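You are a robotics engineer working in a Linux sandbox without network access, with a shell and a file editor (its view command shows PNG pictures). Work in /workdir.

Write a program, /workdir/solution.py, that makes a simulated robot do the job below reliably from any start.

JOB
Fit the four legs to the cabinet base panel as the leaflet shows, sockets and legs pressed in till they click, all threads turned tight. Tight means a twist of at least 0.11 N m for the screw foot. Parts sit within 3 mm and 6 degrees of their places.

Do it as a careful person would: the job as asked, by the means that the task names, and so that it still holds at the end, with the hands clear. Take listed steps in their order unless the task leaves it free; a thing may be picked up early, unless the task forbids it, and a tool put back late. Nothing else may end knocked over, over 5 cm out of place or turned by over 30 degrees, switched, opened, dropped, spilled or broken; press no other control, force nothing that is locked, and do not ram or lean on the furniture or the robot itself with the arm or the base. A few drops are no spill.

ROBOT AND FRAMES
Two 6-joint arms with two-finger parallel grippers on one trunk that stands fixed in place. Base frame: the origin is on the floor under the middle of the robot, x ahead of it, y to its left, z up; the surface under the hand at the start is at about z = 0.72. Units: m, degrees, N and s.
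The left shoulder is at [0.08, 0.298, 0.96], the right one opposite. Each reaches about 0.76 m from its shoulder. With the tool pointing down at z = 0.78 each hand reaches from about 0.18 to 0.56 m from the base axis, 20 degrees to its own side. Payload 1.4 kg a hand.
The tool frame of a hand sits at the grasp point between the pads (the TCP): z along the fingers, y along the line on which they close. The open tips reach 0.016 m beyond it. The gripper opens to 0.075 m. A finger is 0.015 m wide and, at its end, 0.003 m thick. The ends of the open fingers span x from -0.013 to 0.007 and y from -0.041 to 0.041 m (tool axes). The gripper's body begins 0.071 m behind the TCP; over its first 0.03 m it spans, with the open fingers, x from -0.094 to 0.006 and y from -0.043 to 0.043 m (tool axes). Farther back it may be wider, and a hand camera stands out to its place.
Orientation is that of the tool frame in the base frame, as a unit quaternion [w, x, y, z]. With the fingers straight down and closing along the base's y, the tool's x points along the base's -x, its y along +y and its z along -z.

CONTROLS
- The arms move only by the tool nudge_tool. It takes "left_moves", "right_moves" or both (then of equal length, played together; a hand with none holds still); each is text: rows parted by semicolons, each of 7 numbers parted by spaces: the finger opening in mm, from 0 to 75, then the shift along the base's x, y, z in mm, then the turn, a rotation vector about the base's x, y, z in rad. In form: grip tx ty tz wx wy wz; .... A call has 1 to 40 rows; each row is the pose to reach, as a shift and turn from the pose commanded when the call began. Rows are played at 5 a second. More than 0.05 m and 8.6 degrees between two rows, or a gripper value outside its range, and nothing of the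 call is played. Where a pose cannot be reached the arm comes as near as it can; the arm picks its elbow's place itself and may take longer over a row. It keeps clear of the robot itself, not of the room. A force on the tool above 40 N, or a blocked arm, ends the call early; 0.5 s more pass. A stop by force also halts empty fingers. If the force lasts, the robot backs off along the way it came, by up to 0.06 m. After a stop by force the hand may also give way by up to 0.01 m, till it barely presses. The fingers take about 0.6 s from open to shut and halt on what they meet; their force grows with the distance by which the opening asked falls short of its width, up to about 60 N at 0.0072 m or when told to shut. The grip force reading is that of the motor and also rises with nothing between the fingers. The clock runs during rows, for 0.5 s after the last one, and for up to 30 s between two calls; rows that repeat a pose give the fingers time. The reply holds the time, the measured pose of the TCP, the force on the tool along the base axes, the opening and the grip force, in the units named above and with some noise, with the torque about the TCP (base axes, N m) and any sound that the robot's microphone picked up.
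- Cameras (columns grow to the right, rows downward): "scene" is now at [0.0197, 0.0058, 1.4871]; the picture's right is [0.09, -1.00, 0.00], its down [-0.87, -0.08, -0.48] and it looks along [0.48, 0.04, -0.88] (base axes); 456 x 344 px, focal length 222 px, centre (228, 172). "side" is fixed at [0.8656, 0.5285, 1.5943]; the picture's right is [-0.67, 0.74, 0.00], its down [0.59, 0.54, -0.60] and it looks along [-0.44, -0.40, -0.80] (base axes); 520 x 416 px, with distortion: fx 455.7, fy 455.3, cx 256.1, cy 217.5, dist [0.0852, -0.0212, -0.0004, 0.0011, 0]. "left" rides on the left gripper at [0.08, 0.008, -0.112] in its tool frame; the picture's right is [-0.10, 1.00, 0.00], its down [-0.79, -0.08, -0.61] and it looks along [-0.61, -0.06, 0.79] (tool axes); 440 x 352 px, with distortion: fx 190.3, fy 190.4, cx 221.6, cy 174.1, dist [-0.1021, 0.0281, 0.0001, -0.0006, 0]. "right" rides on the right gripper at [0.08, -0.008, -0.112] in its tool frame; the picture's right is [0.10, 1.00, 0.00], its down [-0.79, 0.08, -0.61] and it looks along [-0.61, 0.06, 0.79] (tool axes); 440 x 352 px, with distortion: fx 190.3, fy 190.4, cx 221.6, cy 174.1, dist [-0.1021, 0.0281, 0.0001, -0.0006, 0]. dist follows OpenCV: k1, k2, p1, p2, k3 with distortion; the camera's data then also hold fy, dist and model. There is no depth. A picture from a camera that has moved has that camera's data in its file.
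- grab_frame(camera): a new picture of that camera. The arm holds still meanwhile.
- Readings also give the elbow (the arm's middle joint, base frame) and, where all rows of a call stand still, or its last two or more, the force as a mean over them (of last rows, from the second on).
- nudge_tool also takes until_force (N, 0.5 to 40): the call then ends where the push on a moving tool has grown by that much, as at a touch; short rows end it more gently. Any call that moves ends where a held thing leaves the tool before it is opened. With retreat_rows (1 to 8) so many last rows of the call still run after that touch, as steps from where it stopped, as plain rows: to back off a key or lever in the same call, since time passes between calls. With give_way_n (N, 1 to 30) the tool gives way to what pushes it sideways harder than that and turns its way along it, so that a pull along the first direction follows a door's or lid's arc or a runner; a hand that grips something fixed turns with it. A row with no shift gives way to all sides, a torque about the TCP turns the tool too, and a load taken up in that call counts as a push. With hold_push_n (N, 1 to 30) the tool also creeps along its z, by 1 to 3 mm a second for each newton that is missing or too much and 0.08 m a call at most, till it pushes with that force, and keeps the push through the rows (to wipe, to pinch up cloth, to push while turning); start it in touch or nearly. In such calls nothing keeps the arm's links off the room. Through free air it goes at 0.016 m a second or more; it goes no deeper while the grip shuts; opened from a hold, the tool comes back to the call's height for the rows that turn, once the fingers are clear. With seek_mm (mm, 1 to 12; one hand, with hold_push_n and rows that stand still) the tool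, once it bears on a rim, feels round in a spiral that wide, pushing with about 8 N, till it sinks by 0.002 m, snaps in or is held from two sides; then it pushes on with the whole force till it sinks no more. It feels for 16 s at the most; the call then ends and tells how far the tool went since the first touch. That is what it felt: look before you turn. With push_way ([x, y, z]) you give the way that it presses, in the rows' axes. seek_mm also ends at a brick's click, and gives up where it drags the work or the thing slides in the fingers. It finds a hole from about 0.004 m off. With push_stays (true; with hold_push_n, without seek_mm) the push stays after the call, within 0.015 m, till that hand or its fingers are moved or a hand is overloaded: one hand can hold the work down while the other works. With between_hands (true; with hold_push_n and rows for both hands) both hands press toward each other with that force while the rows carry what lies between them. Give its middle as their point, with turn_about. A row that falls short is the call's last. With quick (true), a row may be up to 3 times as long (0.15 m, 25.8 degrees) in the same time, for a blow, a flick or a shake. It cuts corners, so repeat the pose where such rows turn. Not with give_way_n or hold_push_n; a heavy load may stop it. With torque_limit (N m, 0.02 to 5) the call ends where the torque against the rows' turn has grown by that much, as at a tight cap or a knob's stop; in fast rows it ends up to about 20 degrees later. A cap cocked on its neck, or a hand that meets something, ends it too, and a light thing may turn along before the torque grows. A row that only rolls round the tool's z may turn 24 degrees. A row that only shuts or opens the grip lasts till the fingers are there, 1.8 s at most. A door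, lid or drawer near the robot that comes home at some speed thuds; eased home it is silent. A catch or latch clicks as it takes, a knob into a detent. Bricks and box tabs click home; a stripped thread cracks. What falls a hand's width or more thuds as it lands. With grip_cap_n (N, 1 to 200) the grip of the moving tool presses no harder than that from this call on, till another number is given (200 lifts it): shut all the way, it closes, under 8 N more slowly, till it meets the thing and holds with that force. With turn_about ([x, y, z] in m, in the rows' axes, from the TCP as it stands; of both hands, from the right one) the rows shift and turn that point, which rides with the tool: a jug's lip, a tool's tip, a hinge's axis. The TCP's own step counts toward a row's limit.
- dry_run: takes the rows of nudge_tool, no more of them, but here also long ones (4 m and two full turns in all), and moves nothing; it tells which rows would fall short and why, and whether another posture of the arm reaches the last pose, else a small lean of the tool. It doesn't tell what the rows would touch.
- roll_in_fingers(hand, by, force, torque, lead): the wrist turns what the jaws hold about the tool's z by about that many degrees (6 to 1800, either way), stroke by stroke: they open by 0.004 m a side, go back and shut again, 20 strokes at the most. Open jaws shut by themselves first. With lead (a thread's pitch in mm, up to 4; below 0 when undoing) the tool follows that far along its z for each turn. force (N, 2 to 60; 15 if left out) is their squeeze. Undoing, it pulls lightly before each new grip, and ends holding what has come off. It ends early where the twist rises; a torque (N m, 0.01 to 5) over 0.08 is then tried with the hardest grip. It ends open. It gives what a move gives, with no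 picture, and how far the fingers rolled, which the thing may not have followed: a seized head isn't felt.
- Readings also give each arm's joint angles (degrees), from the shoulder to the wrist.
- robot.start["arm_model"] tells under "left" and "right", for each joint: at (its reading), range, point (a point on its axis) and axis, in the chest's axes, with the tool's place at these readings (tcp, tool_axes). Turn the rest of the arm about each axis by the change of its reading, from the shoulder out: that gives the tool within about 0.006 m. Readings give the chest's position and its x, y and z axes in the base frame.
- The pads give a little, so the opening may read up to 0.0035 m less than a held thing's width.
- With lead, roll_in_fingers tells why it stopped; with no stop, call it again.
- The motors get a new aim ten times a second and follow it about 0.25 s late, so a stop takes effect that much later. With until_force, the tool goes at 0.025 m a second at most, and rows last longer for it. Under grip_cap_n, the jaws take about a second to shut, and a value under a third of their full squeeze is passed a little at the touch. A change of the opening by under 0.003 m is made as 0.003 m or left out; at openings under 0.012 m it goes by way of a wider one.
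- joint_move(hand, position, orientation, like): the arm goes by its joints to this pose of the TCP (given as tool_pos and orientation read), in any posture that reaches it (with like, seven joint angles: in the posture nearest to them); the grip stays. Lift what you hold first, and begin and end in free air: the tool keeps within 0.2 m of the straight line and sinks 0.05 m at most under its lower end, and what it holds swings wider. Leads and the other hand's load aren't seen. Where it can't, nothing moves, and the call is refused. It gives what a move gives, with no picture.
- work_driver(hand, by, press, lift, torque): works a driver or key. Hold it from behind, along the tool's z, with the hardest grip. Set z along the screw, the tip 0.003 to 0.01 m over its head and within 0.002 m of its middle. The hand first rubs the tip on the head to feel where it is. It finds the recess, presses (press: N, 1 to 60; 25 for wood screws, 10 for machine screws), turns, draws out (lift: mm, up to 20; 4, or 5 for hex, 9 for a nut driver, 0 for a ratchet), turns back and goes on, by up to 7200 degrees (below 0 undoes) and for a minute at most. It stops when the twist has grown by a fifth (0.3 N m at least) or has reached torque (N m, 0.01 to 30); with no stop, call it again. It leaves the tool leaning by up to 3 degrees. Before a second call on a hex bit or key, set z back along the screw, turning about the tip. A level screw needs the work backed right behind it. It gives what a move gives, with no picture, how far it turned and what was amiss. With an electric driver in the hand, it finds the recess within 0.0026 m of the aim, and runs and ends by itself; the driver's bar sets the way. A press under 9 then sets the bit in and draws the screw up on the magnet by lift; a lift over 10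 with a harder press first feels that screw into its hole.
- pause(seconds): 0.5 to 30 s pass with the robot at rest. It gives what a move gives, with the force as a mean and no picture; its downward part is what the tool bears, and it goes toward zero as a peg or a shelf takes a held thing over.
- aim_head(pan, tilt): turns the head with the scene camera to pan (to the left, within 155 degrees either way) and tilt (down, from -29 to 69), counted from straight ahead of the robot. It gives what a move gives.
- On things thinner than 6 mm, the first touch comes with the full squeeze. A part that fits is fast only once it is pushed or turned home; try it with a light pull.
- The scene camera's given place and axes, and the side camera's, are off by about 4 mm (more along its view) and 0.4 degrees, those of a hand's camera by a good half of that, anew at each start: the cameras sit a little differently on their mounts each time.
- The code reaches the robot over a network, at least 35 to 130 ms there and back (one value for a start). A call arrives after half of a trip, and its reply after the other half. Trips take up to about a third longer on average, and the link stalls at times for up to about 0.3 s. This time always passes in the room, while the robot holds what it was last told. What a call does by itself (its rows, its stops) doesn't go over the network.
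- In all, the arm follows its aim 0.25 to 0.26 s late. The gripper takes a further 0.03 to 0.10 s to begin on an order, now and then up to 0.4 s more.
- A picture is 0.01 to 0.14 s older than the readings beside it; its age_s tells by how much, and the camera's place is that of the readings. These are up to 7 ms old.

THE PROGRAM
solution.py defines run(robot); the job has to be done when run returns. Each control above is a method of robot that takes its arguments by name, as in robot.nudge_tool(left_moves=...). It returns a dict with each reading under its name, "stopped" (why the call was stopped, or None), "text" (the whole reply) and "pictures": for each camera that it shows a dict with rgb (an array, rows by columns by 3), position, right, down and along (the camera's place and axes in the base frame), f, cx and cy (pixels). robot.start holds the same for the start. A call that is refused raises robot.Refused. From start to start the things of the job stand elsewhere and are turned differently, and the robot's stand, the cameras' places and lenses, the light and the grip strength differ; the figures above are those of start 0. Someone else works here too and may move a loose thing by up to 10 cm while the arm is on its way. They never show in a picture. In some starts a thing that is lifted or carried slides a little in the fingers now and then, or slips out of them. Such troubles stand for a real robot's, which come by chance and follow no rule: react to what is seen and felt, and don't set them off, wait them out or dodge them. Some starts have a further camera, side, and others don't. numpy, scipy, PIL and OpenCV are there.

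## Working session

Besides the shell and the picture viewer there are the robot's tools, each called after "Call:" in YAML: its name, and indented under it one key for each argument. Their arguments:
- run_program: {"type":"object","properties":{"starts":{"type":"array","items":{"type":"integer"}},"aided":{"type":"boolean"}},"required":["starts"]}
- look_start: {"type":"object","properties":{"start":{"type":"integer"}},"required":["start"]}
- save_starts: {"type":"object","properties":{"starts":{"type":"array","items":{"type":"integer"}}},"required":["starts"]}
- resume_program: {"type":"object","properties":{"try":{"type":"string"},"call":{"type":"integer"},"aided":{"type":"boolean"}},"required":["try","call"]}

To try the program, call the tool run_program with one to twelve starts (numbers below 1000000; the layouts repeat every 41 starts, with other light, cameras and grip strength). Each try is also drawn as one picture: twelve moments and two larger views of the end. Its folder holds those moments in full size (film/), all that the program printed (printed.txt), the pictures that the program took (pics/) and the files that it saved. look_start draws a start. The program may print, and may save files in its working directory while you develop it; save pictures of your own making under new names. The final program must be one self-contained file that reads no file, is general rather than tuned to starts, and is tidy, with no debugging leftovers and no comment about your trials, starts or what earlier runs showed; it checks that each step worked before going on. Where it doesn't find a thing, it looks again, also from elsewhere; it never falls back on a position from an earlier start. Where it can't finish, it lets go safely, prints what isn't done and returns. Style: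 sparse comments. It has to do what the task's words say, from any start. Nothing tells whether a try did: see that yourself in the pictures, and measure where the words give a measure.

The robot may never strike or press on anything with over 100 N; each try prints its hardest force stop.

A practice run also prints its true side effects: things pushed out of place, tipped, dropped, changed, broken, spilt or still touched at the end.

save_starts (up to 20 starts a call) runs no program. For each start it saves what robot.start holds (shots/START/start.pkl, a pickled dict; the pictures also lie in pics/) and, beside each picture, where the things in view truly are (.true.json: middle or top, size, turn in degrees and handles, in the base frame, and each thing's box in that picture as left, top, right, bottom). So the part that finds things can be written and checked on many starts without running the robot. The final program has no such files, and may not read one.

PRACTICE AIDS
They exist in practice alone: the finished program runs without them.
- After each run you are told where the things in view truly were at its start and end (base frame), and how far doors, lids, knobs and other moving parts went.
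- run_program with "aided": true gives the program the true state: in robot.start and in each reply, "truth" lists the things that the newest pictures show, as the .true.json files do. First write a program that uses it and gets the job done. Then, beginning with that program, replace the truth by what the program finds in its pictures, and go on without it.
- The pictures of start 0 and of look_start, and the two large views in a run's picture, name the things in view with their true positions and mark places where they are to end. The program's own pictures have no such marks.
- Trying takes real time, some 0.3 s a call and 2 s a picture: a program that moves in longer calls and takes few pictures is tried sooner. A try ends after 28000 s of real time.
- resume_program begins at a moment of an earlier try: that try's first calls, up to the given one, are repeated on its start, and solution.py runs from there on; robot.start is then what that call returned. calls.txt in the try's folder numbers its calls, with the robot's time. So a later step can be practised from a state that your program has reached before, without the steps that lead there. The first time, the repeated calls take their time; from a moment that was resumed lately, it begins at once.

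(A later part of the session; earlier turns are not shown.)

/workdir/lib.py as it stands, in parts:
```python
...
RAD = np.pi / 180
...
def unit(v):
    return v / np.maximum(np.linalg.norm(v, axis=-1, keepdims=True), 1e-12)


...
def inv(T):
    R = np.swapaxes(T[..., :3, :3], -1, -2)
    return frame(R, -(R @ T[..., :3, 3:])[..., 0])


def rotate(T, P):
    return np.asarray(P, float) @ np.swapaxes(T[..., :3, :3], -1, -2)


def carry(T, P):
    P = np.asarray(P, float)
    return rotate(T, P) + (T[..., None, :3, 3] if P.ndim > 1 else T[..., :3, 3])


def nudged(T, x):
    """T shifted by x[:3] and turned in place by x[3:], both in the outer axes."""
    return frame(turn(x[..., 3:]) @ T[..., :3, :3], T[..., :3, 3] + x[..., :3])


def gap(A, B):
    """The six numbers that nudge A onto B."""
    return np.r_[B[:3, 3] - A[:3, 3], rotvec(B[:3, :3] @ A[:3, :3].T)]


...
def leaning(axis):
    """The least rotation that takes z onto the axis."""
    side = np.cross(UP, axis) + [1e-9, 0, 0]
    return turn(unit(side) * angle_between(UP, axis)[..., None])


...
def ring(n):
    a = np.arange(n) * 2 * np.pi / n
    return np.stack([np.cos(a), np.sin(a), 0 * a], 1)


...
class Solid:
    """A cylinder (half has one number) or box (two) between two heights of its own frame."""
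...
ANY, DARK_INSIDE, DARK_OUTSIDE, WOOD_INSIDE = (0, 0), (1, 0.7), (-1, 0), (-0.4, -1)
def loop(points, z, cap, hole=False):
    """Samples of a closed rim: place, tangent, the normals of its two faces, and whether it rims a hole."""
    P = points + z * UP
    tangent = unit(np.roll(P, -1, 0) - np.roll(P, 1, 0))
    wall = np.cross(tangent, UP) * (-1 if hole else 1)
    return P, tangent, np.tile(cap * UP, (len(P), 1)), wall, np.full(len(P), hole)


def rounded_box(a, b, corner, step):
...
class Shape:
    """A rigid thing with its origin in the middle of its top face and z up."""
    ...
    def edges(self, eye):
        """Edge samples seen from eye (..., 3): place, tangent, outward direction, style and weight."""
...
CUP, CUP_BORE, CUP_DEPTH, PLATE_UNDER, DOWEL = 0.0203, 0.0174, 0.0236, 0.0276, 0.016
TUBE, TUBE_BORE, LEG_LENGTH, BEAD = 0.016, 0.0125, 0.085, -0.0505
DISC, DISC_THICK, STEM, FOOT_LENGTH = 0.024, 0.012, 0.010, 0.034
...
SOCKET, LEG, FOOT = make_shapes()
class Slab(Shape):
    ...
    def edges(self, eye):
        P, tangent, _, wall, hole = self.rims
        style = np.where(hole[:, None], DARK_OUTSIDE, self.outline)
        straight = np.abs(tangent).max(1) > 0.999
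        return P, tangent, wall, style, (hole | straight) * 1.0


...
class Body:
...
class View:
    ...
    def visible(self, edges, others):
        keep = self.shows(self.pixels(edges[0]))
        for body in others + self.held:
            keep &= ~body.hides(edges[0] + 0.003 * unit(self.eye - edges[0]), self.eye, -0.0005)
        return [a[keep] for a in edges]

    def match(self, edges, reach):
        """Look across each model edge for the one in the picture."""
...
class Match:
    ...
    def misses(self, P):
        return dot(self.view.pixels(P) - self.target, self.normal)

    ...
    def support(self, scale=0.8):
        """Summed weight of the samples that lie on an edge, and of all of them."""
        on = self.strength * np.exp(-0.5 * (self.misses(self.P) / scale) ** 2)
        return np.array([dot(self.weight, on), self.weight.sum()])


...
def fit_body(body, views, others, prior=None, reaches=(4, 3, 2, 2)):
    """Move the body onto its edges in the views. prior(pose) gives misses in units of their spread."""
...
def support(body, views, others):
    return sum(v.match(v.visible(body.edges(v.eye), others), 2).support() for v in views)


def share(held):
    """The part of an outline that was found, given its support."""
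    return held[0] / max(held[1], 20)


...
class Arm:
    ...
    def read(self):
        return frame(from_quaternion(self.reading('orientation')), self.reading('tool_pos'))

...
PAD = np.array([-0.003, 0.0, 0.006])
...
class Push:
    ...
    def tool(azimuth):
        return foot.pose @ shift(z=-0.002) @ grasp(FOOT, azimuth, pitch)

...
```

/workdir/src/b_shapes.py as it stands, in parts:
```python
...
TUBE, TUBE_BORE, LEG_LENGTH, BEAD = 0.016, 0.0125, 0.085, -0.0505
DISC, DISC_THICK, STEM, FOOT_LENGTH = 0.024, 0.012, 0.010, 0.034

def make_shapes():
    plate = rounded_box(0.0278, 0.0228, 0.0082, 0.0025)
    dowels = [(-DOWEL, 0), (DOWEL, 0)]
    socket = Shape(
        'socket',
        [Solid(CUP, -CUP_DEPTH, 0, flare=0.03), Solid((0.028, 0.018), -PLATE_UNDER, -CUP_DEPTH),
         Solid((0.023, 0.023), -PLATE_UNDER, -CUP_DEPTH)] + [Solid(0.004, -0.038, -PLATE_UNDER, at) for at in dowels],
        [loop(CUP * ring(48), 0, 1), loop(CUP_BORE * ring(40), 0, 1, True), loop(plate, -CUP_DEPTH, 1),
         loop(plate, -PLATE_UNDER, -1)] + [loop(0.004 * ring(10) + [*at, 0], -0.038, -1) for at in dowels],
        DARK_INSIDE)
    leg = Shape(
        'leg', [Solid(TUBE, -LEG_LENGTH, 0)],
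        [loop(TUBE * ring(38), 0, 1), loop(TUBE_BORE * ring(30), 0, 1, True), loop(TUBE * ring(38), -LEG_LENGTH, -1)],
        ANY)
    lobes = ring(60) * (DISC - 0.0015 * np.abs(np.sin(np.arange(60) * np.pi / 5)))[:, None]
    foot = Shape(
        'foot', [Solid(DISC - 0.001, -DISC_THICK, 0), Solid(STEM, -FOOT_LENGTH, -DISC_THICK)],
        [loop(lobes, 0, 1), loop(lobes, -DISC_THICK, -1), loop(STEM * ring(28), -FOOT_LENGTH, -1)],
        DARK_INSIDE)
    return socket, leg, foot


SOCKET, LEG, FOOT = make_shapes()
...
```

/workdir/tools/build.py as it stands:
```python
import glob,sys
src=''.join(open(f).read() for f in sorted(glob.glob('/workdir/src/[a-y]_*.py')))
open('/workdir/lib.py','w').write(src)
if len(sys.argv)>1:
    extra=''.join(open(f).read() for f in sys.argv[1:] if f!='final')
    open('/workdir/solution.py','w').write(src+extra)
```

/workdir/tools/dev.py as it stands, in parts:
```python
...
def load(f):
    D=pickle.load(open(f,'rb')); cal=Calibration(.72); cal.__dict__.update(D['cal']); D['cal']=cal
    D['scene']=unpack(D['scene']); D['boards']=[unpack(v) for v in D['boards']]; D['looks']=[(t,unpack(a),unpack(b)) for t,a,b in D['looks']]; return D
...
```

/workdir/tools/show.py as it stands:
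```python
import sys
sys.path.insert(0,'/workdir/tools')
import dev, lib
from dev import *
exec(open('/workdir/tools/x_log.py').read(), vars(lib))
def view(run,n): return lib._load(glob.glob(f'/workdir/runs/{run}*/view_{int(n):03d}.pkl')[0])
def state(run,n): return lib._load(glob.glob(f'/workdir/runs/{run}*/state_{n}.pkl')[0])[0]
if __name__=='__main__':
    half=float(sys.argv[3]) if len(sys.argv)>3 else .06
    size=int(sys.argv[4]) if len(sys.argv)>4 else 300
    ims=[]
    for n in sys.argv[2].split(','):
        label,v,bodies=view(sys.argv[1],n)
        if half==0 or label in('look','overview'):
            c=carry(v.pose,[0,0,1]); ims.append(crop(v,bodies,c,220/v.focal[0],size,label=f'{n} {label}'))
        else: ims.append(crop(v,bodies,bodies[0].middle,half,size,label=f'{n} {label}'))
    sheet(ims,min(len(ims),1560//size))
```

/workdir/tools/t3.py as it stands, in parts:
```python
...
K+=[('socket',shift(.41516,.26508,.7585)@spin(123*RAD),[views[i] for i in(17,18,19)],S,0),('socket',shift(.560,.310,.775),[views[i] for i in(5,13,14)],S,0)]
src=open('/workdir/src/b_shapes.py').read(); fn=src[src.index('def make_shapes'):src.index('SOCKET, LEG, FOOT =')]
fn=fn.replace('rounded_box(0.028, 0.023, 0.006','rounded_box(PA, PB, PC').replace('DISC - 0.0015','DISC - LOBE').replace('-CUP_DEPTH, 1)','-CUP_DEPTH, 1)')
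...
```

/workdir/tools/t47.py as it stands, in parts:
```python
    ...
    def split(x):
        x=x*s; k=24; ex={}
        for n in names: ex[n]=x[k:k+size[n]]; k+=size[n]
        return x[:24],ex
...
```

View /workdir/v/a.png

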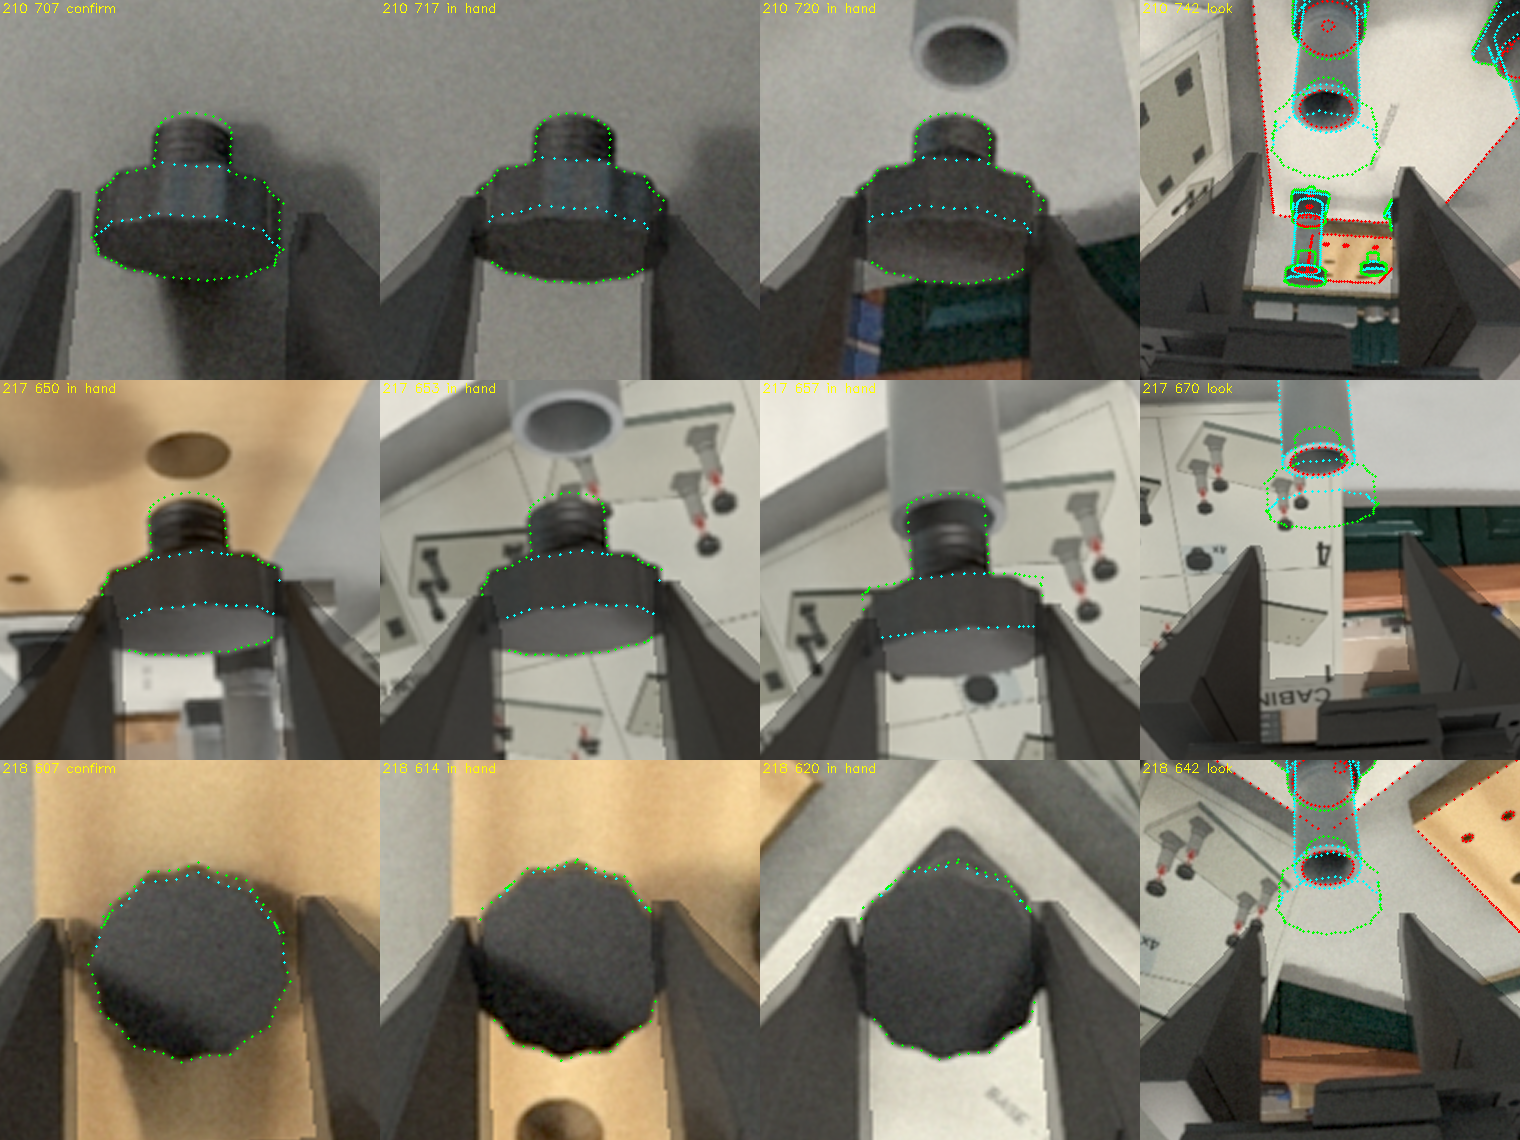

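```bash
cd /workdir/tools && cat > t62.py <<'E'
# collect in-hand sequences
from show import *
import re,pickle
def nums(s): return np.array([float(x) for x in s.split()])
seqs=[]
for f in sorted(glob.glob('/workdir/runs/02[3-9]_*/dev.txt')+glob.glob('/workdir/runs/03*/dev.txt')):
    run=f.split('/')[3]; cur=None; fault=False
    for l in open(f):
        m=re.search(r'PLAN (left|right) (\w+)\[.*?/(\d+) -> (\w+) .*pitch (-?\d+)',l)
        if m:
            cur=dict(run=run,shape=m.group(2),pitch=int(m.group(5)),tilt0=int(m.group(3)),seat=m.group(4),looks=[],pushes=[],fault=False,conf=None); seqs.append(cur)
        if 'PLAN push' in l or '-- state' in l: cur=None
        if cur is None: continue
        if 'FAULT' in l: cur['fault']=True
        m=re.search(r'confirm True.*TRUE\[(.*?)\] tilt (\d+) est ([\d.]+)',l)
        if m: cur['conf']=(nums(m.group(1)),int(m.group(2)),float(m.group(3)))
        m=re.search(r'^(\d+) .*in hand (\w+) ([\d.]+)/(\d+) \[(.*?)\].*TRUE\[(.*?)\] tilt (\d+) est ([\d.]+)',l)
        if m: cur['looks'].append(dict(call=int(m.group(1)),ok=m.group(2),share=float(m.group(3)),chg=nums(m.group(5)),true=nums(m.group(6)),tilt=int(m.group(7)),est=float(m.group(8)),npush=len(cur['pushes'])))
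        m=re.search(r'push (\d+)  \[(.*?)\] -> \[(.*?)\]',l)
        if m: cur['pushes'].append((int(m.group(1)),nums(m.group(2)),nums(m.group(3))))
seqs=[s for s in seqs if s['looks']]
pickle.dump(seqs,open('/tmp/seqs.pkl','wb'))
print(len(seqs))
for shape in ('foot','socket','leg'):
    last=[];rims=[]
    for s in seqs:
        if s['shape']!=shape or s['seat']=='None' or s['fault']: continue
        P=[p for p in s['pushes'] if p[0] in(4,9)]
        if not P: continue
        last.append((P[-1][2][2],np.linalg.norm(P[-1][2][:2]),P[-1][0],s['run'],s['looks'][0]['call']))
        rims+=[p[2][2] for p,q in zip(P,P[1:]) if p[0]==9]
    h=np.array([x[0] for x in last]);lat=np.array([x[1] for x in last])
    print(shape,len(last),'h pct',np.percentile(h,[0,5,50,90,95,99,100]),'lat',np.percentile(lat,[50,90,95,99,100]))
    print('  high',[(round(x[0],1),round(x[1],1),x[2],x[3][-3:],x[4]) for x in sorted(last)[::-1][:8]])
    print('  wide',[(round(x[0],1),round(x[1],1),x[2],x[3][-3:],x[4]) for x in sorted(last,key=lambda x:-x[1])[:6]])
    print('  rim',len(rims),np.sort(rims)[:30])
E
python3 t62.py | sed 's/np.float64//g'
```

```text
431
foot 128 h pct [-3.3  -2.66 -0.8   0.53  2.16  5.64  5.9 ] lat [1.03 2.03 2.49 3.82 5.02]
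  high [((5.9), (2.9), 9, '210', 717), ((5.8), (2.2), 9, '218', 614), ((5.2), (1.7), 4, '212', 705), ((4.8), (1.4), 4, '189', 852), ((3.9), (1.5), 4, '164', 618), ((3.2), (1.2), 4, '212', 544), ((2.2), (5.0), 4, '217', 650), ((2.1), (1.7), 9, '170', 442)]
  wide [((2.2), (5.0), 4, '217', 650), ((1.2), (3.9), 4, '189', 438), ((-0.5), (3.6), 4, '185', 639), ((0.6), (3.0), 4, '185', 919), ((5.9), (2.9), 9, '210', 717), ((-2.4), (2.7), 4, '139', 489)]
  rim 3 [6.8 9.  9.5]
socket 129 h pct [-2.1  -1.26 -0.1   1.    1.26  5.7   7.3 ] lat [0.98 2.23 2.6  3.28 3.8 ]
  high [((7.3), (3.8), 9, '183', 146), ((5.7), (0.6), 9, '131', 141), ((5.7), (0.5), 9, '196', 352), ((5.3), (0.4), 9, '196', 84), ((2.2), (1.7), 4, '161', 222), ((1.5), (0.2), 4, '212', 288), ((1.3), (0.2), 4, '131', 237), ((1.2), (1.0), 4, '175', 109)]
  wide [((7.3), (3.8), 9, '183', 146), ((0.7), (3.3), 4, '208', 183), ((-0.7), (3.2), 4, '182', 65), ((-0.0), (3.1), 4, '161', 180), ((1.0), (3.0), 4, '192', 150), ((0.8), (2.9), 4, '173', 157)]
  rim 51 [6.  6.6 6.7 6.9 7.  7.  7.  7.1 7.1 7.3 7.3 7.3 7.4 7.5 7.5 7.5 7.5 7.7 7.7 7.7 7.7 7.7 7.7 7.7 7.8 7.8 7.8 7.9 7.9 8. ]
leg 121 h pct [-3.8  -2.2  -0.3   0.7   1.1   2.32  5.9 ] lat [1.22 2.1  2.34 2.81 3.  ]
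  high [((5.9), (2.3), 4, '131', 372), ((2.4), (0.2), 4, '189', 342), ((2.0), (3.0), 4, '208', 622), ((1.5), (0.8), 4, '183', 510), ((1.3), (1.3), 4, '225', 473), ((1.1), (1.8), 4, '225', 371), ((1.1), (1.3), 4, '137', 244), ((1.0), (2.1), 4, '137', 284)]
  wide [((2.0), (3.0), 4, '208', 622), ((0.9), (2.8), 4, '215', 354), ((-0.5), (2.7), 4, '152', 505), ((-0.5), (2.5), 4, '140', 304), ((-0.6), (2.4), 4, '217', 514), ((5.9), (2.3), 4, '131', 372)]
  rim 5 [14.5 16.4 16.5 17.2 19.4]
```

```bash
cd /workdir/tools && cat > t63.py <<'E'
# mean image of held feet, unwrapped per edge group
from show import *
import pickle
seqs=pickle.load(open('/tmp/seqs.pkl','rb'))
def guess_of(s):
    l=s['looks'][0]; _,v,b=view(s['run'],l['call'])
    after=inv(v.tool)@b[0].pose
    return nudged(after,-l['chg']*np.repeat([1e-3,RAD],3))
if __name__=='__main__':
  rows=[]
  for s in seqs:
    if s['shape']!='foot' or s['fault'] or abs(s['pitch'])>100: continue
    g=guess_of(s)
    l=s['looks'][0]; _,v,b=view(s['run'],l['call']); v.held=[]
    body=Body(FOOT,v.tool@g)
    sight=leaning(unit(carry(v.tool,PAD)-v.eye)); p0=body.pose
    fit_body(body,[v],[],lambda P:np.r_[(P-p0)[:3,3]@sight/[.001,.001,.0002],gap(p0,P)[3:]/(.2*RAD)],(4,3,2,2))
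    e=v.visible(body.edges(v.eye),[]); m=v.match(e,2.5)
    miss=-m.misses(m.P)*np.linalg.norm(m.P-v.eye,axis=1)/190*1000
    L=carry(inv(body.pose),m.P); r=np.linalg.norm(L[:,:2],axis=1); z=L[:,2]; sil=e[3].any(1)
    groups={'top sil':(z>-1e-4)&sil,'top in':(z>-1e-4)&~sil,'under':(abs(z+DISC_THICK)<1e-4)&(r>.02),'dflank':(z<-1e-4)&(z>-DISC_THICK+1e-4),'sflank':(r<.015)&(z>-FOOT_LENGTH+1e-4),'tip':(z<-FOOT_LENGTH+1e-4)}
    rows.append([s['pitch'],s['tilt0']]+[np.median(miss[k&(m.strength>.3)]) if (k&(m.strength>.3)).sum()>2 else np.nan for k in groups.values()]+[np.mean(m.strength[k]) if k.sum()>2 else np.nan for k in groups.values()])
  R=np.array(rows); print(list(groups))
  import warnings; warnings.simplefilter('ignore')
  for lo,hi in((-100,-20),(-20,-1),(-1,14),(14,29),(29,44),(44,61),(61,100)):
    k=(R[:,0]>lo)&(R[:,0]<=hi); print(lo,hi,k.sum(),np.nanmedian(R[k,2:8],0),'sd',np.nanstd(R[k,2:8],0),'str',np.nanmean(R[k,8:],0))
E
python3 t63.py
```

```text
['top sil', 'top in', 'under', 'dflank', 'sflank', 'tip']
-100 -20 4 [-0.16 -0.3  -0.08 -0.25   nan   nan] sd [0.15 0.49 0.14 0.43  nan  nan] str [0.91 1.   0.9  0.93  nan  nan]
-20 -1 23 [-0.07 -0.11 -0.11  0.25   nan   nan] sd [0.12 0.35 0.19 0.33  nan  nan] str [0.99 0.9  0.9  0.97  nan  nan]
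-1 14 45 [-0.08 -0.28 -0.06   nan   nan -0.37] sd [0.09 0.21 0.14  nan  nan 0.18] str [1.   0.93 0.83  nan  nan 0.91]
14 29 16 [ 0.07  0.23  0.4    nan  0.68 -0.94] sd [0.09 0.52 0.22  nan 0.21 0.31] str [0.97 0.99 0.99  nan 0.97 0.92]
29 44 34 [ 0.2   0.52  0.39   nan  0.58 -1.48] sd [0.18 0.29 0.26  nan 0.16 0.49] str [0.97 1.   0.98  nan 0.99 0.77]
44 61 8 [ 0.16  0.7   0.37   nan  0.22 -1.37] sd [0.18 0.2  0.44  nan 0.14 0.5 ] str [0.85 0.99 0.87  nan 0.99 0.71]
61 100 10 [ 0.17   nan  0.42   nan  0.04 -0.54] sd [0.22  nan 0.35  nan 0.17 0.43] str [0.95  nan 0.91  nan 1.   0.69]
```

```bash
cd /workdir/tools && cat > t64.py <<'E'
from t63 import *
data=[]
for s in seqs:
    if s['shape']!='foot' or s['fault'] or abs(s['pitch'])>100: continue
    g=guess_of(s); _,v,b=view(s['run'],s['looks'][0]['call']); v.held=[]
    data.append((s,g,v))
def mk(stem=.010,tipr=.010,tipz=.034,disc=.024,lobe=.0015,thick=.012,topin=0,solid=.023):
    lobes=ring(60)*(disc-lobe*np.abs(np.sin(np.arange(60)*np.pi/5)))[:,None]
    return Shape('foot',[Solid(solid,-thick,0),Solid(stem,-tipz,-thick)],[loop(lobes*(1-topin/disc),0,1),loop(lobes,-thick,-1),loop(tipr*ring(28),-tipz,-1)],DARK_INSIDE)
def score(**k):
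    sh=mk(**k); out=[]
    for s,g,v in data:
        body=Body(sh,v.tool@g); sight=leaning(unit(carry(v.tool,PAD)-v.eye)); p0=body.pose
        out.append(share(fit_body(body,[v],[],lambda P:np.r_[(P-p0)[:3,3]@sight/[.001,.001,.0002],gap(p0,P)[3:]/(.2*RAD)],(3,2,2))))
    out=np.array(out); p=np.array([s['pitch'] for s,_,_ in data])
    return np.array([out[(p>lo)&(p<=hi)].mean() for lo,hi in((-100,-1),(-1,14),(14,44),(44,100))])
if __name__=='__main__':
  best=dict(stem=.010,tipr=.010,tipz=.034,disc=.024,lobe=.0015,thick=.012,topin=0,solid=.023); b=score(**best); print(b)
  for rnd in range(2):
    for k,st in (('tipz',.0005),('stem',.00025),('tipr',.0005),('disc',.0002),('lobe',.0003),('thick',.0003),('topin',.0002)):
        for sg in (1,-1):
            while True:
                t=dict(best); t[k]=round(t[k]+sg*st,5); c=score(**t)
                if c.mean()>b.mean()+.001: best,b=t,c
                else: break
        print(k,best[k],b,flush=True)
E
time python3 t64.py; grep -h "foot" /workdir/shots/0/pics/000_scene.true.json | head -3; python3 -c "
import json;print([t for t in json.load(open('/workdir/shots/0/pics/000_scene.true.json'))['things'] if 'foot' in t['name']][0])"
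```

```text
[0.8  0.78 0.65 0.61]
tipz 0.032 [0.8  0.78 0.77 0.69]
stem 0.01025 [0.8  0.78 0.79 0.7 ]
tipr 0.01 [0.8  0.78 0.79 0.7 ]
disc 0.024 [0.8  0.78 0.79 0.7 ]
lobe 0.0015 [0.8  0.78 0.79 0.7 ]
thick 0.0126 [0.8  0.77 0.84 0.74]
topin 0.0002 [0.79 0.77 0.85 0.73]
tipz 0.0325 [0.79 0.77 0.85 0.74]
stem 0.01025 [0.79 0.77 0.85 0.74]
tipr 0.0095 [0.79 0.77 0.85 0.75]
disc 0.0238 [0.79 0.8  0.83 0.75]
lobe 0.0012 [0.8  0.79 0.85 0.75]
thick 0.0129 [0.8  0.78 0.87 0.76]
topin 0.0002 [0.8  0.78 0.87 0.76]
{"time_s": 0.0, "things": [{"name": "cabinet base panel", "centre": [0.54, 0.05, 0.729], "size": [0.36, 0.22, 0.018], "yaw": -90.0, "tilt": 0, "foot_top_z": [0.72, 0.738], "box": [180, 125, 272, 178]}, {"name": "leg socket", "centre": [0.409, 0.262, 0.739], "size": [0.056, 0.046, 0.038], "yaw": 123.0, "tilt": 0, "foot_top_z": [0.72, 0.758], "box": [162, 166, 179, 181]}, {"name": "leg socket", "centre": [0.555, 0.307, 0.756], "size": [0.056, 0.046, 0.038], "yaw": 0.0, "tilt": 0, "foot_top_z": [0.737, 0.775], "box": [160, 132, 173, 146]}, {"name": "leg socket", "centre": [0.59, -0.205, 0.756], "size": [0.056, 0.046, 0.038], "yaw": 177.0, "tilt": 0, "foot_top_z": [0.737, 0.775], "box": [285, 134, 297, 148]}, {"name": "leg socket", "centre": [0.449, -0.081, 0.757], "size": [0.056, 0.046, 0.038], "yaw": 128.0, "tilt": 0, "foot_top_z": [0.738, 0.776], "box": [251, 161, 269, 176]}, {"name": "cabinet leg", "centre": [0.475, 0.483, 0.767], "size": [0.032, 0.032, 0.085], "yaw": 0.0, "tilt": 0, "foot_top_z": [0.725, 0.81], "box": [107, 140, 119, 157]}, {"name": "cabinet leg", "centre": [0.555, 0.483, 0.767], "size": [0.032, 0.032, 0.085], "yaw": 0.0, "tilt": 0, "foot_top_z": [0.725, 0.81], "box": [114, 124, 126, 141]}, {"name": "cabinet leg", "centre": [0.581, -0.381, 0.767], "size":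 [0.032, 0.032, 0.085], "yaw": 177.0, "tilt": 0, "foot_top_z": [0.725, 0.81], "box": [330, 134, 345, 150]}, {"name": "cabinet leg", "centre": [0.501, -0.377, 0.767], "size": [0.032, 0.032, 0.085], "yaw": 177.0, "tilt": 0, "foot_top_z": [0.725, 0.81], "box": [332, 151, 348, 167]}, {"name": "screw foot", "centre": [0.475, 0.395, 0.744], "size": [0.048, 0.048, 0.034], "yaw": 0.0, "tilt": 0, "foot_top_z": [0.727, 0.761], "box": [133, 149, 146, 160]}, {"name": "screw foot", "centre": [0.555, 0.395, 0.744], "size": [0.048, 0.048, 0.034], "yaw": 0.0, "tilt": 0, "foot_top_z": [0.727, 0.761], "box": [142, 136, 151, 143]}, {"name": "screw foot", "centre": [0.586, -0.293, 0.744], "size": [0.048, 0.048, 0.034], "yaw": 177.0, "tilt": 0, "foot_top_z": [0.727, 0.761], "box": [306, 138, 319, 149]}, {"name": "screw foot", "centre": [0.506, -0.289, 0.744], "size": [0.048, 0.048, 0.034], "yaw": 177.0, "tilt": 0, "foot_top_z": [0.727, 0.761], "box": [307, 154, 321, 166]}, {"name": "pine parts board", "centre": [0.515, 0.395, 0.733], "size": [0.16, 0.26, 0.027], "yaw": 0.0, "tilt": 0, "foot_top_z": [0.72, 0.747], "box": [105, 132, 180, 169]}, {"name": "brown parts board", "centre": [0.546, -0.291, 0.733], "size": [0.16, 0.26, 0.027], "yaw": 177.0, "tilt": 0, "foot_top_z": [0.72, 0.747], "box": [278, 133, 348, 177]}]}
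{'name': 'screw foot', 'centre': [0.475, 0.395, 0.744], 'size': [0.048, 0.048, 0.034], 'yaw': 0.0, 'tilt': 0, 'foot_top_z': [0.727, 0.761], 'box': [133, 149, 146, 160]}
real	0m59.001s
user	0m58.580s
sys	0m0.335s
```

```bash
cd /workdir/tools && cat > t65.py <<'E'
from t63 import *
from multiprocessing import Pool
name=sys.argv[1]
data=[]
for s in seqs:
    if s['shape']!=name or s['fault'] or np.linalg.norm(s['looks'][0]['chg'][:3])>5.5: continue
    g=guess_of(s); _,v,b=view(s['run'],s['looks'][0]['call']); v.held=[]
    data.append((s,g,v))
def foot(stem=.01025,tipr=.0095,tipz=.0325,endr=.008,disc=.0238,lobe=.0012,thick=.0129,solid=.023):
    lobes=ring(60)*(disc-lobe*np.abs(np.sin(np.arange(60)*np.pi/5)))[:,None]
    return Shape('foot',[Solid(solid,-thick,0),Solid(stem,-tipz,-thick),Solid(endr,-.034,-tipz)],[loop(lobes,0,1),loop(lobes,-thick,-1),loop(tipr*ring(28),-tipz,-1),loop(endr*ring(24),-.034,-1)],DARK_INSIDE)
def leg(tube=TUBE,bore=TUBE_BORE,length=LEG_LENGTH,endr=TUBE,topr=TUBE):
    return Shape('leg',[Solid(tube,-length,0)],[loop(topr*ring(38),0,1),loop(bore*ring(30),0,1,True),loop(endr*ring(38),-length,-1)],ANY)
def socket(cup=CUP,bore=CUP_BORE,depth=CUP_DEPTH,under=PLATE_UNDER,a=.0278,b=.0228,c=.0082,dz=.038,dr=.004):
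    plate=rounded_box(a,b,c,.0025); dowels=[(-DOWEL,0),(DOWEL,0)]
    return Shape('socket',[Solid(cup,-depth,0,flare=.03),Solid((.028,.018),-under,-depth),Solid((.023,.023),-under,-depth)]+[Solid(dr,-dz,-under,at) for at in dowels],
      [loop(cup*ring(48),0,1),loop(bore*ring(40),0,1,True),loop(plate,-depth,1),loop(plate,-under,-1)]+[loop(dr*ring(10)+[*at,0],-dz,-1) for at in dowels],DARK_INSIDE)
mk=globals()[name]
def score(**k):
    sh=mk(**k); out=[]
    for s,g,v in data:
        body=Body(sh,v.tool@g); sight=leaning(unit(carry(v.tool,PAD)-v.eye)); p0=body.pose
        out.append(share(fit_body(body,[v],[],lambda P:np.r_[(P-p0)[:3,3]@sight/[.001,.001,.0002],gap(p0,P)[3:]/(np.array([.2,.2,2.5])*RAD)],(3,2,2))))
    out=np.array(out); p=np.array([s['pitch'] for s,_,_ in data])
    return np.array([out[(p>lo)&(p<=hi)].mean() for lo,hi in((-100,-1),(-1,14),(14,29),(29,150))])
import inspect as I
best={k:p.default for k,p in __import__('inspect').signature(mk).parameters.items()}; b=score(**best); print(b)
for rnd in range(2):
    for k in best:
        st=.0002 if best[k]<.024 else .0004
        for sg in (1,-1):
            while True:
                t=dict(best); t[k]=round(t[k]+sg*st,5); c=score(**t)
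                if c.mean()>b.mean()+.002: best,b=t,c
                else: break
    print(best,b,flush=True)
E
nproc; for n in foot leg socket; do OMP_NUM_THREADS=1 python3 t65.py $n > /tmp/o_$n.txt 2>&1 & done; wait; tail -n 4 /tmp/o_foot.txt /tmp/o_leg.txt /tmp/o_socket.txt
```

```text
2
==> /tmp/o_foot.txt <==
[0.8  0.76 0.86 0.81]
{'stem': 0.01045, 'tipr': 0.0095, 'tipz': 0.0329, 'endr': 0.008, 'disc': 0.0236, 'lobe': 0.0012, 'thick': 0.0131, 'solid': 0.023} [0.82 0.82 0.89 0.83]
{'stem': 0.01045, 'tipr': 0.0095, 'tipz': 0.0329, 'endr': 0.008, 'disc': 0.0236, 'lobe': 0.0012, 'thick': 0.0131, 'solid': 0.023} [0.82 0.82 0.89 0.83]

==> /tmp/o_leg.txt <==
[0.75 0.79 0.74 0.8 ]
{'tube': 0.016, 'bore': 0.0121, 'length': 0.0838, 'endr': 0.016, 'topr': 0.016} [0.76 0.83 0.79 0.82]
{'tube': 0.016, 'bore': 0.0121, 'length': 0.0838, 'endr': 0.016, 'topr': 0.016} [0.76 0.83 0.79 0.82]

==> /tmp/o_socket.txt <==
[0.8  0.76 0.75 0.73]
{'cup': 0.0203, 'bore': 0.0174, 'depth': 0.0234, 'under': 0.0276, 'a': 0.0278, 'b': 0.0228, 'c': 0.0082, 'dz': 0.0372, 'dr': 0.004} [0.8  0.76 0.75 0.76]
{'cup': 0.0203, 'bore': 0.0174, 'depth': 0.0234, 'under': 0.0276, 'a': 0.0278, 'b': 0.0228, 'c': 0.0082, 'dz': 0.0372, 'dr': 0.004} [0.8  0.76 0.75 0.76]
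```

```bash
cd /workdir && python3 - <<'E'
p='src/b_shapes.py'
s=open(p).read()
s=s.replace("DISC, DISC_THICK, STEM, FOOT_LENGTH = 0.024, 0.012, 0.010, 0.034","DISC, DISC_THICK, STEM, STEM_END, FOOT_LENGTH = 0.024, 0.013, 0.0104, 0.0329, 0.034")
s=s.replace("""    lobes = ring(60) * (DISC - 0.0015 * np.abs(np.sin(np.arange(60) * np.pi / 5)))[:, None]
    foot = Shape(
        'foot', [Solid(DISC - 0.001, -DISC_THICK, 0), Solid(STEM, -FOOT_LENGTH, -DISC_THICK)],
        [loop(lobes, 0, 1), loop(lobes, -DISC_THICK, -1), loop(STEM * ring(28), -FOOT_LENGTH, -1)],
        DARK_INSIDE)""","""    lobes = ring(60) * (DISC - 0.0004 - 0.0012 * np.abs(np.sin(np.arange(60) * np.pi / 5)))[:, None]
    foot = Shape(
        'foot',
        [Solid(DISC - 0.001, -DISC_THICK, 0), Solid(STEM, -STEM_END, -DISC_THICK), Solid(0.008, -FOOT_LENGTH, -STEM_END)],
        [loop(lobes, 0, 1), loop(lobes, -DISC_THICK, -1), loop(0.0095 * ring(28), -STEM_END, -1),
         loop(0.008 * ring(24), -FOOT_LENGTH, -1)],
        DARK_INSIDE)""")
open(p,'w').write(s)
E
grep -n "DISC_THICK\|STEM\b\|FOOT_LENGTH" src/*.py | cut -c1-140; python3 tools/build.py; cat tools/x_log.py | head -50
cd tools; cat > t66.py <<'E'
# replay look_in_hand offline
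from t63 import *
import types
SH={'foot':FOOT,'leg':LEG,'socket':SOCKET}
import os
cache='/tmp/hand_views.pkl'
def data():
    out=[]
    for s in seqs:
        vs=[]
        for l in s['looks']:
            if l['npush']>0: break
            vs.append(view(s['run'],l['call'])[1])
        out.append((s,guess_of(s),vs))
    return out
def replay(s,g,vs,f=None):
    arm=types.SimpleNamespace(held=Body(SH[s['shape']],g),rig=types.SimpleNamespace(bodies=lambda:[]))
    res=[]
    for v in vs:
        arm.look=lambda slab=None:v
        ok=(f or lib.look_in_hand)(arm)
        res.append((ok,arm.held.pose,share(support(Body(arm.held.shape,v.tool@arm.held.pose),[v],[]))))
    return res
def report(shapes,f=None,lim=(2.5,3)):
  D=[]
  for s in seqs:
    if s['shape'] not in shapes: continue
    vs=[view(s['run'],l['call'])[1] for l in s['looks'] if l['npush']==0]; g=guess_of(s)
    res=replay(s,g,vs,f); P=res[-1][1]; sh=SH[s['shape']]
    tip=(carry(P,2*sh.middle)-carry(g,2*sh.middle))*1000; ang=gap(g,P)[4]/RAD
    D.append((np.linalg.norm(tip),abs(ang),res[-1][2]))
    if np.linalg.norm(tip)>lim[0] or abs(ang)>lim[1] or not all(r[0] for r in res):
        w=rotate(vs[0].tool,(carry(P,sh.middle)-carry(g,sh.middle))*1000)
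        print(s['run'][-3:],s['looks'][0]['call'],s['shape'],s['pitch'],s['tilt0'],'tip',tip.round(1),'ang %.1f'%ang,'world',w.round(1),[round(r[2],2) for r in res],'F' if s['fault'] else '',flush=True)
  D=np.array(D); print(len(D),'pct tip',np.percentile(D[:,0],[50,90,97]),'ang',np.percentile(D[:,1],[50,90,97]),'share',np.percentile(D[:,2],[1,5,50]))
if __name__=='__main__': report(sys.argv[1].split(','))
E
time python3 t66.py foot | sed 's/np.float64//g'
```

```text
src/b_shapes.py:74:DISC, DISC_THICK, STEM, STEM_END, FOOT_LENGTH = 0.024, 0.013, 0.0104, 0.0329, 0.034
src/b_shapes.py:94:        [Solid(DISC - 0.001, -DISC_THICK, 0), Solid(STEM, -STEM_END, -DISC_THICK), Solid(0.008, -FOOT_LENGTH, -STEM_END)]
src/b_shapes.py:95:        [loop(lobes, 0, 1), loop(lobes, -DISC_THICK, -1), loop(0.0095 * ring(28), -STEM_END, -1),
src/b_shapes.py:96:         loop(0.008 * ring(24), -FOOT_LENGTH, -1)],


class Logged:
    def __init__(self, robot):
        self.robot, self.start, self.Refused, self.log, self.offset = robot, robot.start, robot.Refused, [('start', {}, robot.start)], 0

    @property
    def count(self):
        return self.offset + len(self.log) - 1

    def __getattr__(self, name):
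        def call(**k):
            try:
                o = getattr(self.robot, name)(**k)
            except self.Refused as e:
                self.log.append((name, k, str(e)))
                raise
            self.log.append((name, k, o))
            return o
        return call


def _named():
    return {k: v for k, v in globals().items() if isinstance(v, (Shape, type)) and getattr(v, '__module__', None) == __name__}


def _dump(thing, path):
    import pickle
    names = {id(v): k for k, v in _named().items()}

    class P(pickle.Pickler):
        def persistent_id(self, o):
            return 'robot' if isinstance(o, Logged) else names.get(id(o))

        def reducer_override(self, o):
            if isinstance(o, View):
                d = {k: v for k, v in vars(o).items() if k not in ('grey', 'tones', 'maps', 'rgb', 'grain')}
                return (View, (dict(rgb=o.rgb.astype(np.uint8), f=1, cx=0, cy=0, right=[1, 0, 0], down=[0, 1, 0], along=[0, 0, 1], position=[0, 0, 0]),), d)
            if id(type(o)) in names:
                return (object.__new__, (type(o),), vars(o)) if not isinstance(o, Exception) else NotImplemented
            return NotImplemented
    with open(path, 'wb') as f:
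        P(f).dump(thing)


def _load(path, robot=None):
    import pickle

    class U(pickle.Unpickler):
        def persistent_load(self, k):
139 489 foot 40 58 tip [-1.3 -0.   2.7] ang -1.6 world [-0.2  0.2 -2.5] [(0.91), (0.86), (0.85)] 
170 442 foot 60 43 tip [ 2.8  0.3 -6.3] ang 11.8 world [-2.4  0.2  2.5] [(0.79), (0.77), (0.81)] 
194 1223 foot -130 173 tip [0.7 0.1 0.5] ang 0.0 world [ 0.   0.1 -0.9] [(0.43), (0.31)] 
196 735 foot 70 55 tip [-2.4  0.1 -1.7] ang 0.1 world [ 1.3 -1.4  2.2] [(0.82), (0.83)] 
212 544 foot 60 55 tip [-1.9 -0.1  1. ] ang -3.3 world [ 1.2  0.7 -0.1] [(0.76), (0.75), (0.7)] 
217 1164 foot -50 55 tip [-1.2 -0.1 -2.3] ang -0.9 world [ 1.1 -1.2  1.7] [(0.63), (0.87)] 
148 pct tip [0.64 1.59 2.35] ang [0.03 0.2  1.56] share [0.57 0.7  0.84]
real	0m13.904s
user	0m13.744s
sys	0m0.172s
```

```bash
cd /workdir/tools; (python3 t66.py socket | sed 's/np.float64//g' > /tmp/o1.txt &  python3 t66.py leg | sed 's/np.float64//g' > /tmp/o2.txt; wait); cat /tmp/o1.txt /tmp/o2.txt | cut -c1-130
```

```text
152 223 socket 15 34 tip [-1.5 -0.2  7.2] ang -4.1 world [-0.4  2.1 -6.6] [(0.76), (0.62), (0.75)] 
162 219 socket 0 18 tip [ 0.8 -0.2  6.8] ang 1.6 world [ 2.6 -0.2 -6.3] [(0.68), (0.66), (0.79)] 
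179 240 socket -5 36 tip [-2.2  0.1  1.5] ang -0.3 world [ 2.  -1.6 -0.3] [(0.73), (0.7), (0.72)] 
189 86 socket 40 12 tip [ 2.5 -0.2  5.6] ang -1.4 world [ 0.6 -0.9 -6. ] [(0.84), (0.84), (0.8)] 
196 84 socket 30 46 tip [-0.5 -0.2  6.2] ang -10.3 world [ 3.6  0.7 -3.9] [(0.48), (0.63), (0.69)] 
212 244 socket 0 0 tip [-3.5  0.4 -0.1] ang -0.1 world [-0.3 -3.5  0. ] [(0.84), (0.7), (0.83)] 
144 pct tip [0.62 1.63 3.29] ang [0.05 0.24 1.46] share [0.66 0.7  0.78]
125 302 leg 35 0 tip [-2.3 -1.1  1.4] ang -2.2 world [1.1 0.6 0.1] [(0.83), (0.73), (0.77)] 
131 280 leg 20 0 tip [ 2.3 -0.5  9.2] ang -0.8 world [ 0.3 -0.4 -9.5] [(0.95), (0.92), (0.88)] 
131 372 leg 60 90 tip [ 4.8 -0.2  0.3] ang 1.5 world [-3.4  2.7  1. ] [(0.88), (0.79), (0.82)] 
139 371 leg 15 0 tip [-2.1 -1.1 -1.3] ang -0.0 world [ 1.7 -0.4  1.8] [(0.83), (0.87), (0.87)] 
152 505 leg 60 90 tip [ 2.3 -0.7  0.9] ang -1.4 world [-1.  -2.3  1.3] [(0.94), (0.75), (0.85)] 
168 255 leg 25 0 tip [-2.6  0.3 -0.5] ang -1.4 world [ 0.6 -0.9  1.6] [(0.81), (0.76), (0.82)] 
168 297 leg 20 0 tip [-2.2 -0.2 -1.6] ang 0.1 world [ 1.5 -0.5  2.2] [(0.86), (0.88), (0.9)] 
183 510 leg 0 0 tip [-1.4 -0.4 -2.5] ang -0.5 world [-0.7 -0.8  2.5] [(0.89), (0.85), (0.82)] 
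185 339 leg 15 0 tip [-2.2 -0.2 -1.8] ang -0.8 world [ 0.9 -0.7  2.3] [(0.78), (0.86), (0.82)] 
189 342 leg 15 0 tip [ 1.7  0.2 16.8] ang -1.4 world [  0.6  -1.4 -16.7] [(0.67), (0.73), (0.8)] 
192 268 leg 40 0 tip [-2.4  0.7  2.2] ang -2.3 world [ 1.   1.2 -0.3] [(0.84), (0.76), (0.78)] 
164 381 leg 35 0 tip [-3.1 -0.1 -0.3] ang -0.9 world [ 1.7 -0.2  2. ] [(0.8), (0.77), (0.84)] 
165 388 leg 30 0 tip [-3.  -0.3 -0.4] ang -1.2 world [1.5 0.3 1.8] [(0.93), (0.83), (0.74)] 
194 366 leg 90 90 tip [-0.9 -0.1 -4.5] ang 5.3 world [ 0.2 -0.7  0.5] [(0.65), (0.84)] 
194 460 leg -5 0 tip [-2.4 -0.2  1.6] ang -0.7 world [ 0.3 -1.7 -1.8] [(0.74), (0.72), (0.72)] F
194 510 leg -50 90 tip [-4.2  0.3  1.6] ang -0.7 world [-3.3  2.7  0.9] [(0.75), (0.89), (0.89)] 
201 418 leg -5 0 tip [-1.2 -1.7 -1.8] ang -0.0 world [1.  1.  1.6] [(0.79), (0.8), (0.78)] 
212 373 leg -45 90 tip [-2.6  0.6  1.4] ang -0.6 world [ 2.8 -0.7  0.3] [(0.83), (0.75), (0.83)] 
212 448 leg 0 0 tip [-2.1  0.4 -1.5] ang -0.8 world [-0.5  1.5  1.5] [(0.81), (0.92), (0.91)] 
217 464 leg 55 90 tip [ 2.6 -0.2  1.7] ang 0.1 world [ 1.4  2.7 -0. ] [(0.93), (0.88), (0.9)] 
225 371 leg 25 0 tip [-2.4 -0.7 -0.6] ang -1.0 world [ 0.8 -0.9  1.5] [(0.83), (0.77), (0.75)] 
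225 423 leg -5 6 tip [ 5.4 -0.6  1.2] ang 4.4 world [-2.1 -0.3 -1.1] [(0.68), (0.75), (0.74)] 
227 361 leg -50 90 tip [-2.9 -1.   0.9] ang -0.8 world [-0.2  2.9  0.5] [(0.83), (0.87), (0.86)] 
139 pct tip [1.3  2.9  4.54] ang [0.22 1.23 2.19] share [0.7  0.73 0.81]
```

```bash
cd /workdir; grep -E "inspect|PLAN|SETBACK|state|thud" runs/029_start210/dev.txt | awk -F' ' '$1>750' | cut -c1-150 | head -14; echo; grep -B6 "stopped on its way" runs/029_start215/dev.txt | cut -c1-170; echo; grep -B3 "stopped on its way" runs/029_start218/dev.txt | cut -c1-150 | head -24
```

```text
754 1128s inspect [0.594, -0.252, 0.742] foot[0.611, -0.253, 0.739]/180 0.81 TRUE[-0.1  0.  -1.2] tilt 180 est 180.0
754 1128s -- state 754 real 1443
754 1128s PLAN left foot[0.426, 0.292, 0.744]/0 -> 3 foot[0.429, 0.078, 0.834]/0 cost 0.31 pitch 0 tool tilts [0, 0] cpu 12.4
797 1194s -- state 797 real 1520
901 1359s -- state 901 real 1685
901 1359s PLAN right foot[0.423, -0.398, 0.744]/0 -> 1 foot[0.428, -0.182, 0.834]/0 cost 0.27 pitch 0 tool tilts [0, 0] cpu 9.8
934 1414s -- state 934 real 1750
1039 1580s -- state 1039 real 1920
1039 1580s SETBACK Setback('no foot can be brought to its place')
1039 1580s -- state 1039 real 1939
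1049 1615s inspect [0.594, -0.252, 0.742] foot[0.612, -0.253, 0.739]/180 0.75 TRUE[ 0.2  0.  -1.4] tilt 180 est 180.0
1049 1615s -- state 1049 real 1965
1049 1615s SETBACK Setback('no foot can be brought to its place')
1051 1638s -- state 1051 real 1998

12 24s places 1 lf 0:0.99/33 1:0.92/157
21 39s places 2 llsff 0:0.88/157 1:0.94/89 2:0.79/139
30 56s inspect [0.412, 0.152, 0.742] socket[0.411, 0.154, 0.739]/26 0.82 TRUE[-0.2 -0.4 -0.4] tilt 26 est 25.5
38 79s inspect [0.463, -0.205, 0.756] socket[0.46, -0.202, 0.757]/0 0.91 TRUE[-0.2 -0.  -0.1] tilt 0 est 0.0
46 104s inspect [0.606, 0.149, 0.742] socket[0.602, 0.15, 0.746]/38 0.81 TRUE[ 0.4  0.1 -0.1] tilt 38 est 37.7
53 124s inspect [0.631, 0.29, 0.742] foot[0.625, 0.294, 0.737]/56 0.72 TRUE[0.8 0.2 0.2] tilt 55 est 55.7
58 136s SETBACK Setback('the left hand stopped on its way (None)')

1082 1790s inspect [0.305, -0.171, 0.743] None None
1093 1811s   look 0:0.91/182 1:0.54/11 2:0.98/32
1093 1811s inspect [0.368, 0.138, 0.743] None None
1098 1821s SETBACK Setback('the left hand stopped on its way (None)')
--
1571 2670s inspect [0.385, -0.043, 0.758] None None
1585 2695s   look 0:0.90/182 1:0.59/12 2:0.98/34
1585 2695s inspect [0.368, 0.137, 0.744] None None
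1590 2705s SETBACK Setback('the left hand stopped on its way (None)')
--
4526 7985s inspect [0.373, -0.279, 0.744] None None
4533 7996s inspect [0.375, -0.095, 0.744] None None
4539 8008s inspect [0.462, -0.153, 0.758] None None
4544 8017s SETBACK Setback('the right hand stopped on its way (None)')
--
4875 8622s inspect [0.399, -0.559, 0.745] None None
4885 8638s   look 0:0.86/212 1:0.98/71 2:0.58/12
4885 8638s inspect [0.372, -0.155, 0.745] None None
4890 8648s SETBACK Setback('the right hand stopped on its way (None)')
--
5224 9268s inspect [0.4, -0.558, 0.745] None None
5234 9284s   look 0:0.86/216 1:0.99/74 2:0.48/10
5234 9284s inspect [0.372, -0.157, 0.745] None None
5239 9294s SETBACK Setback('the right hand stopped on its way (None)')
```

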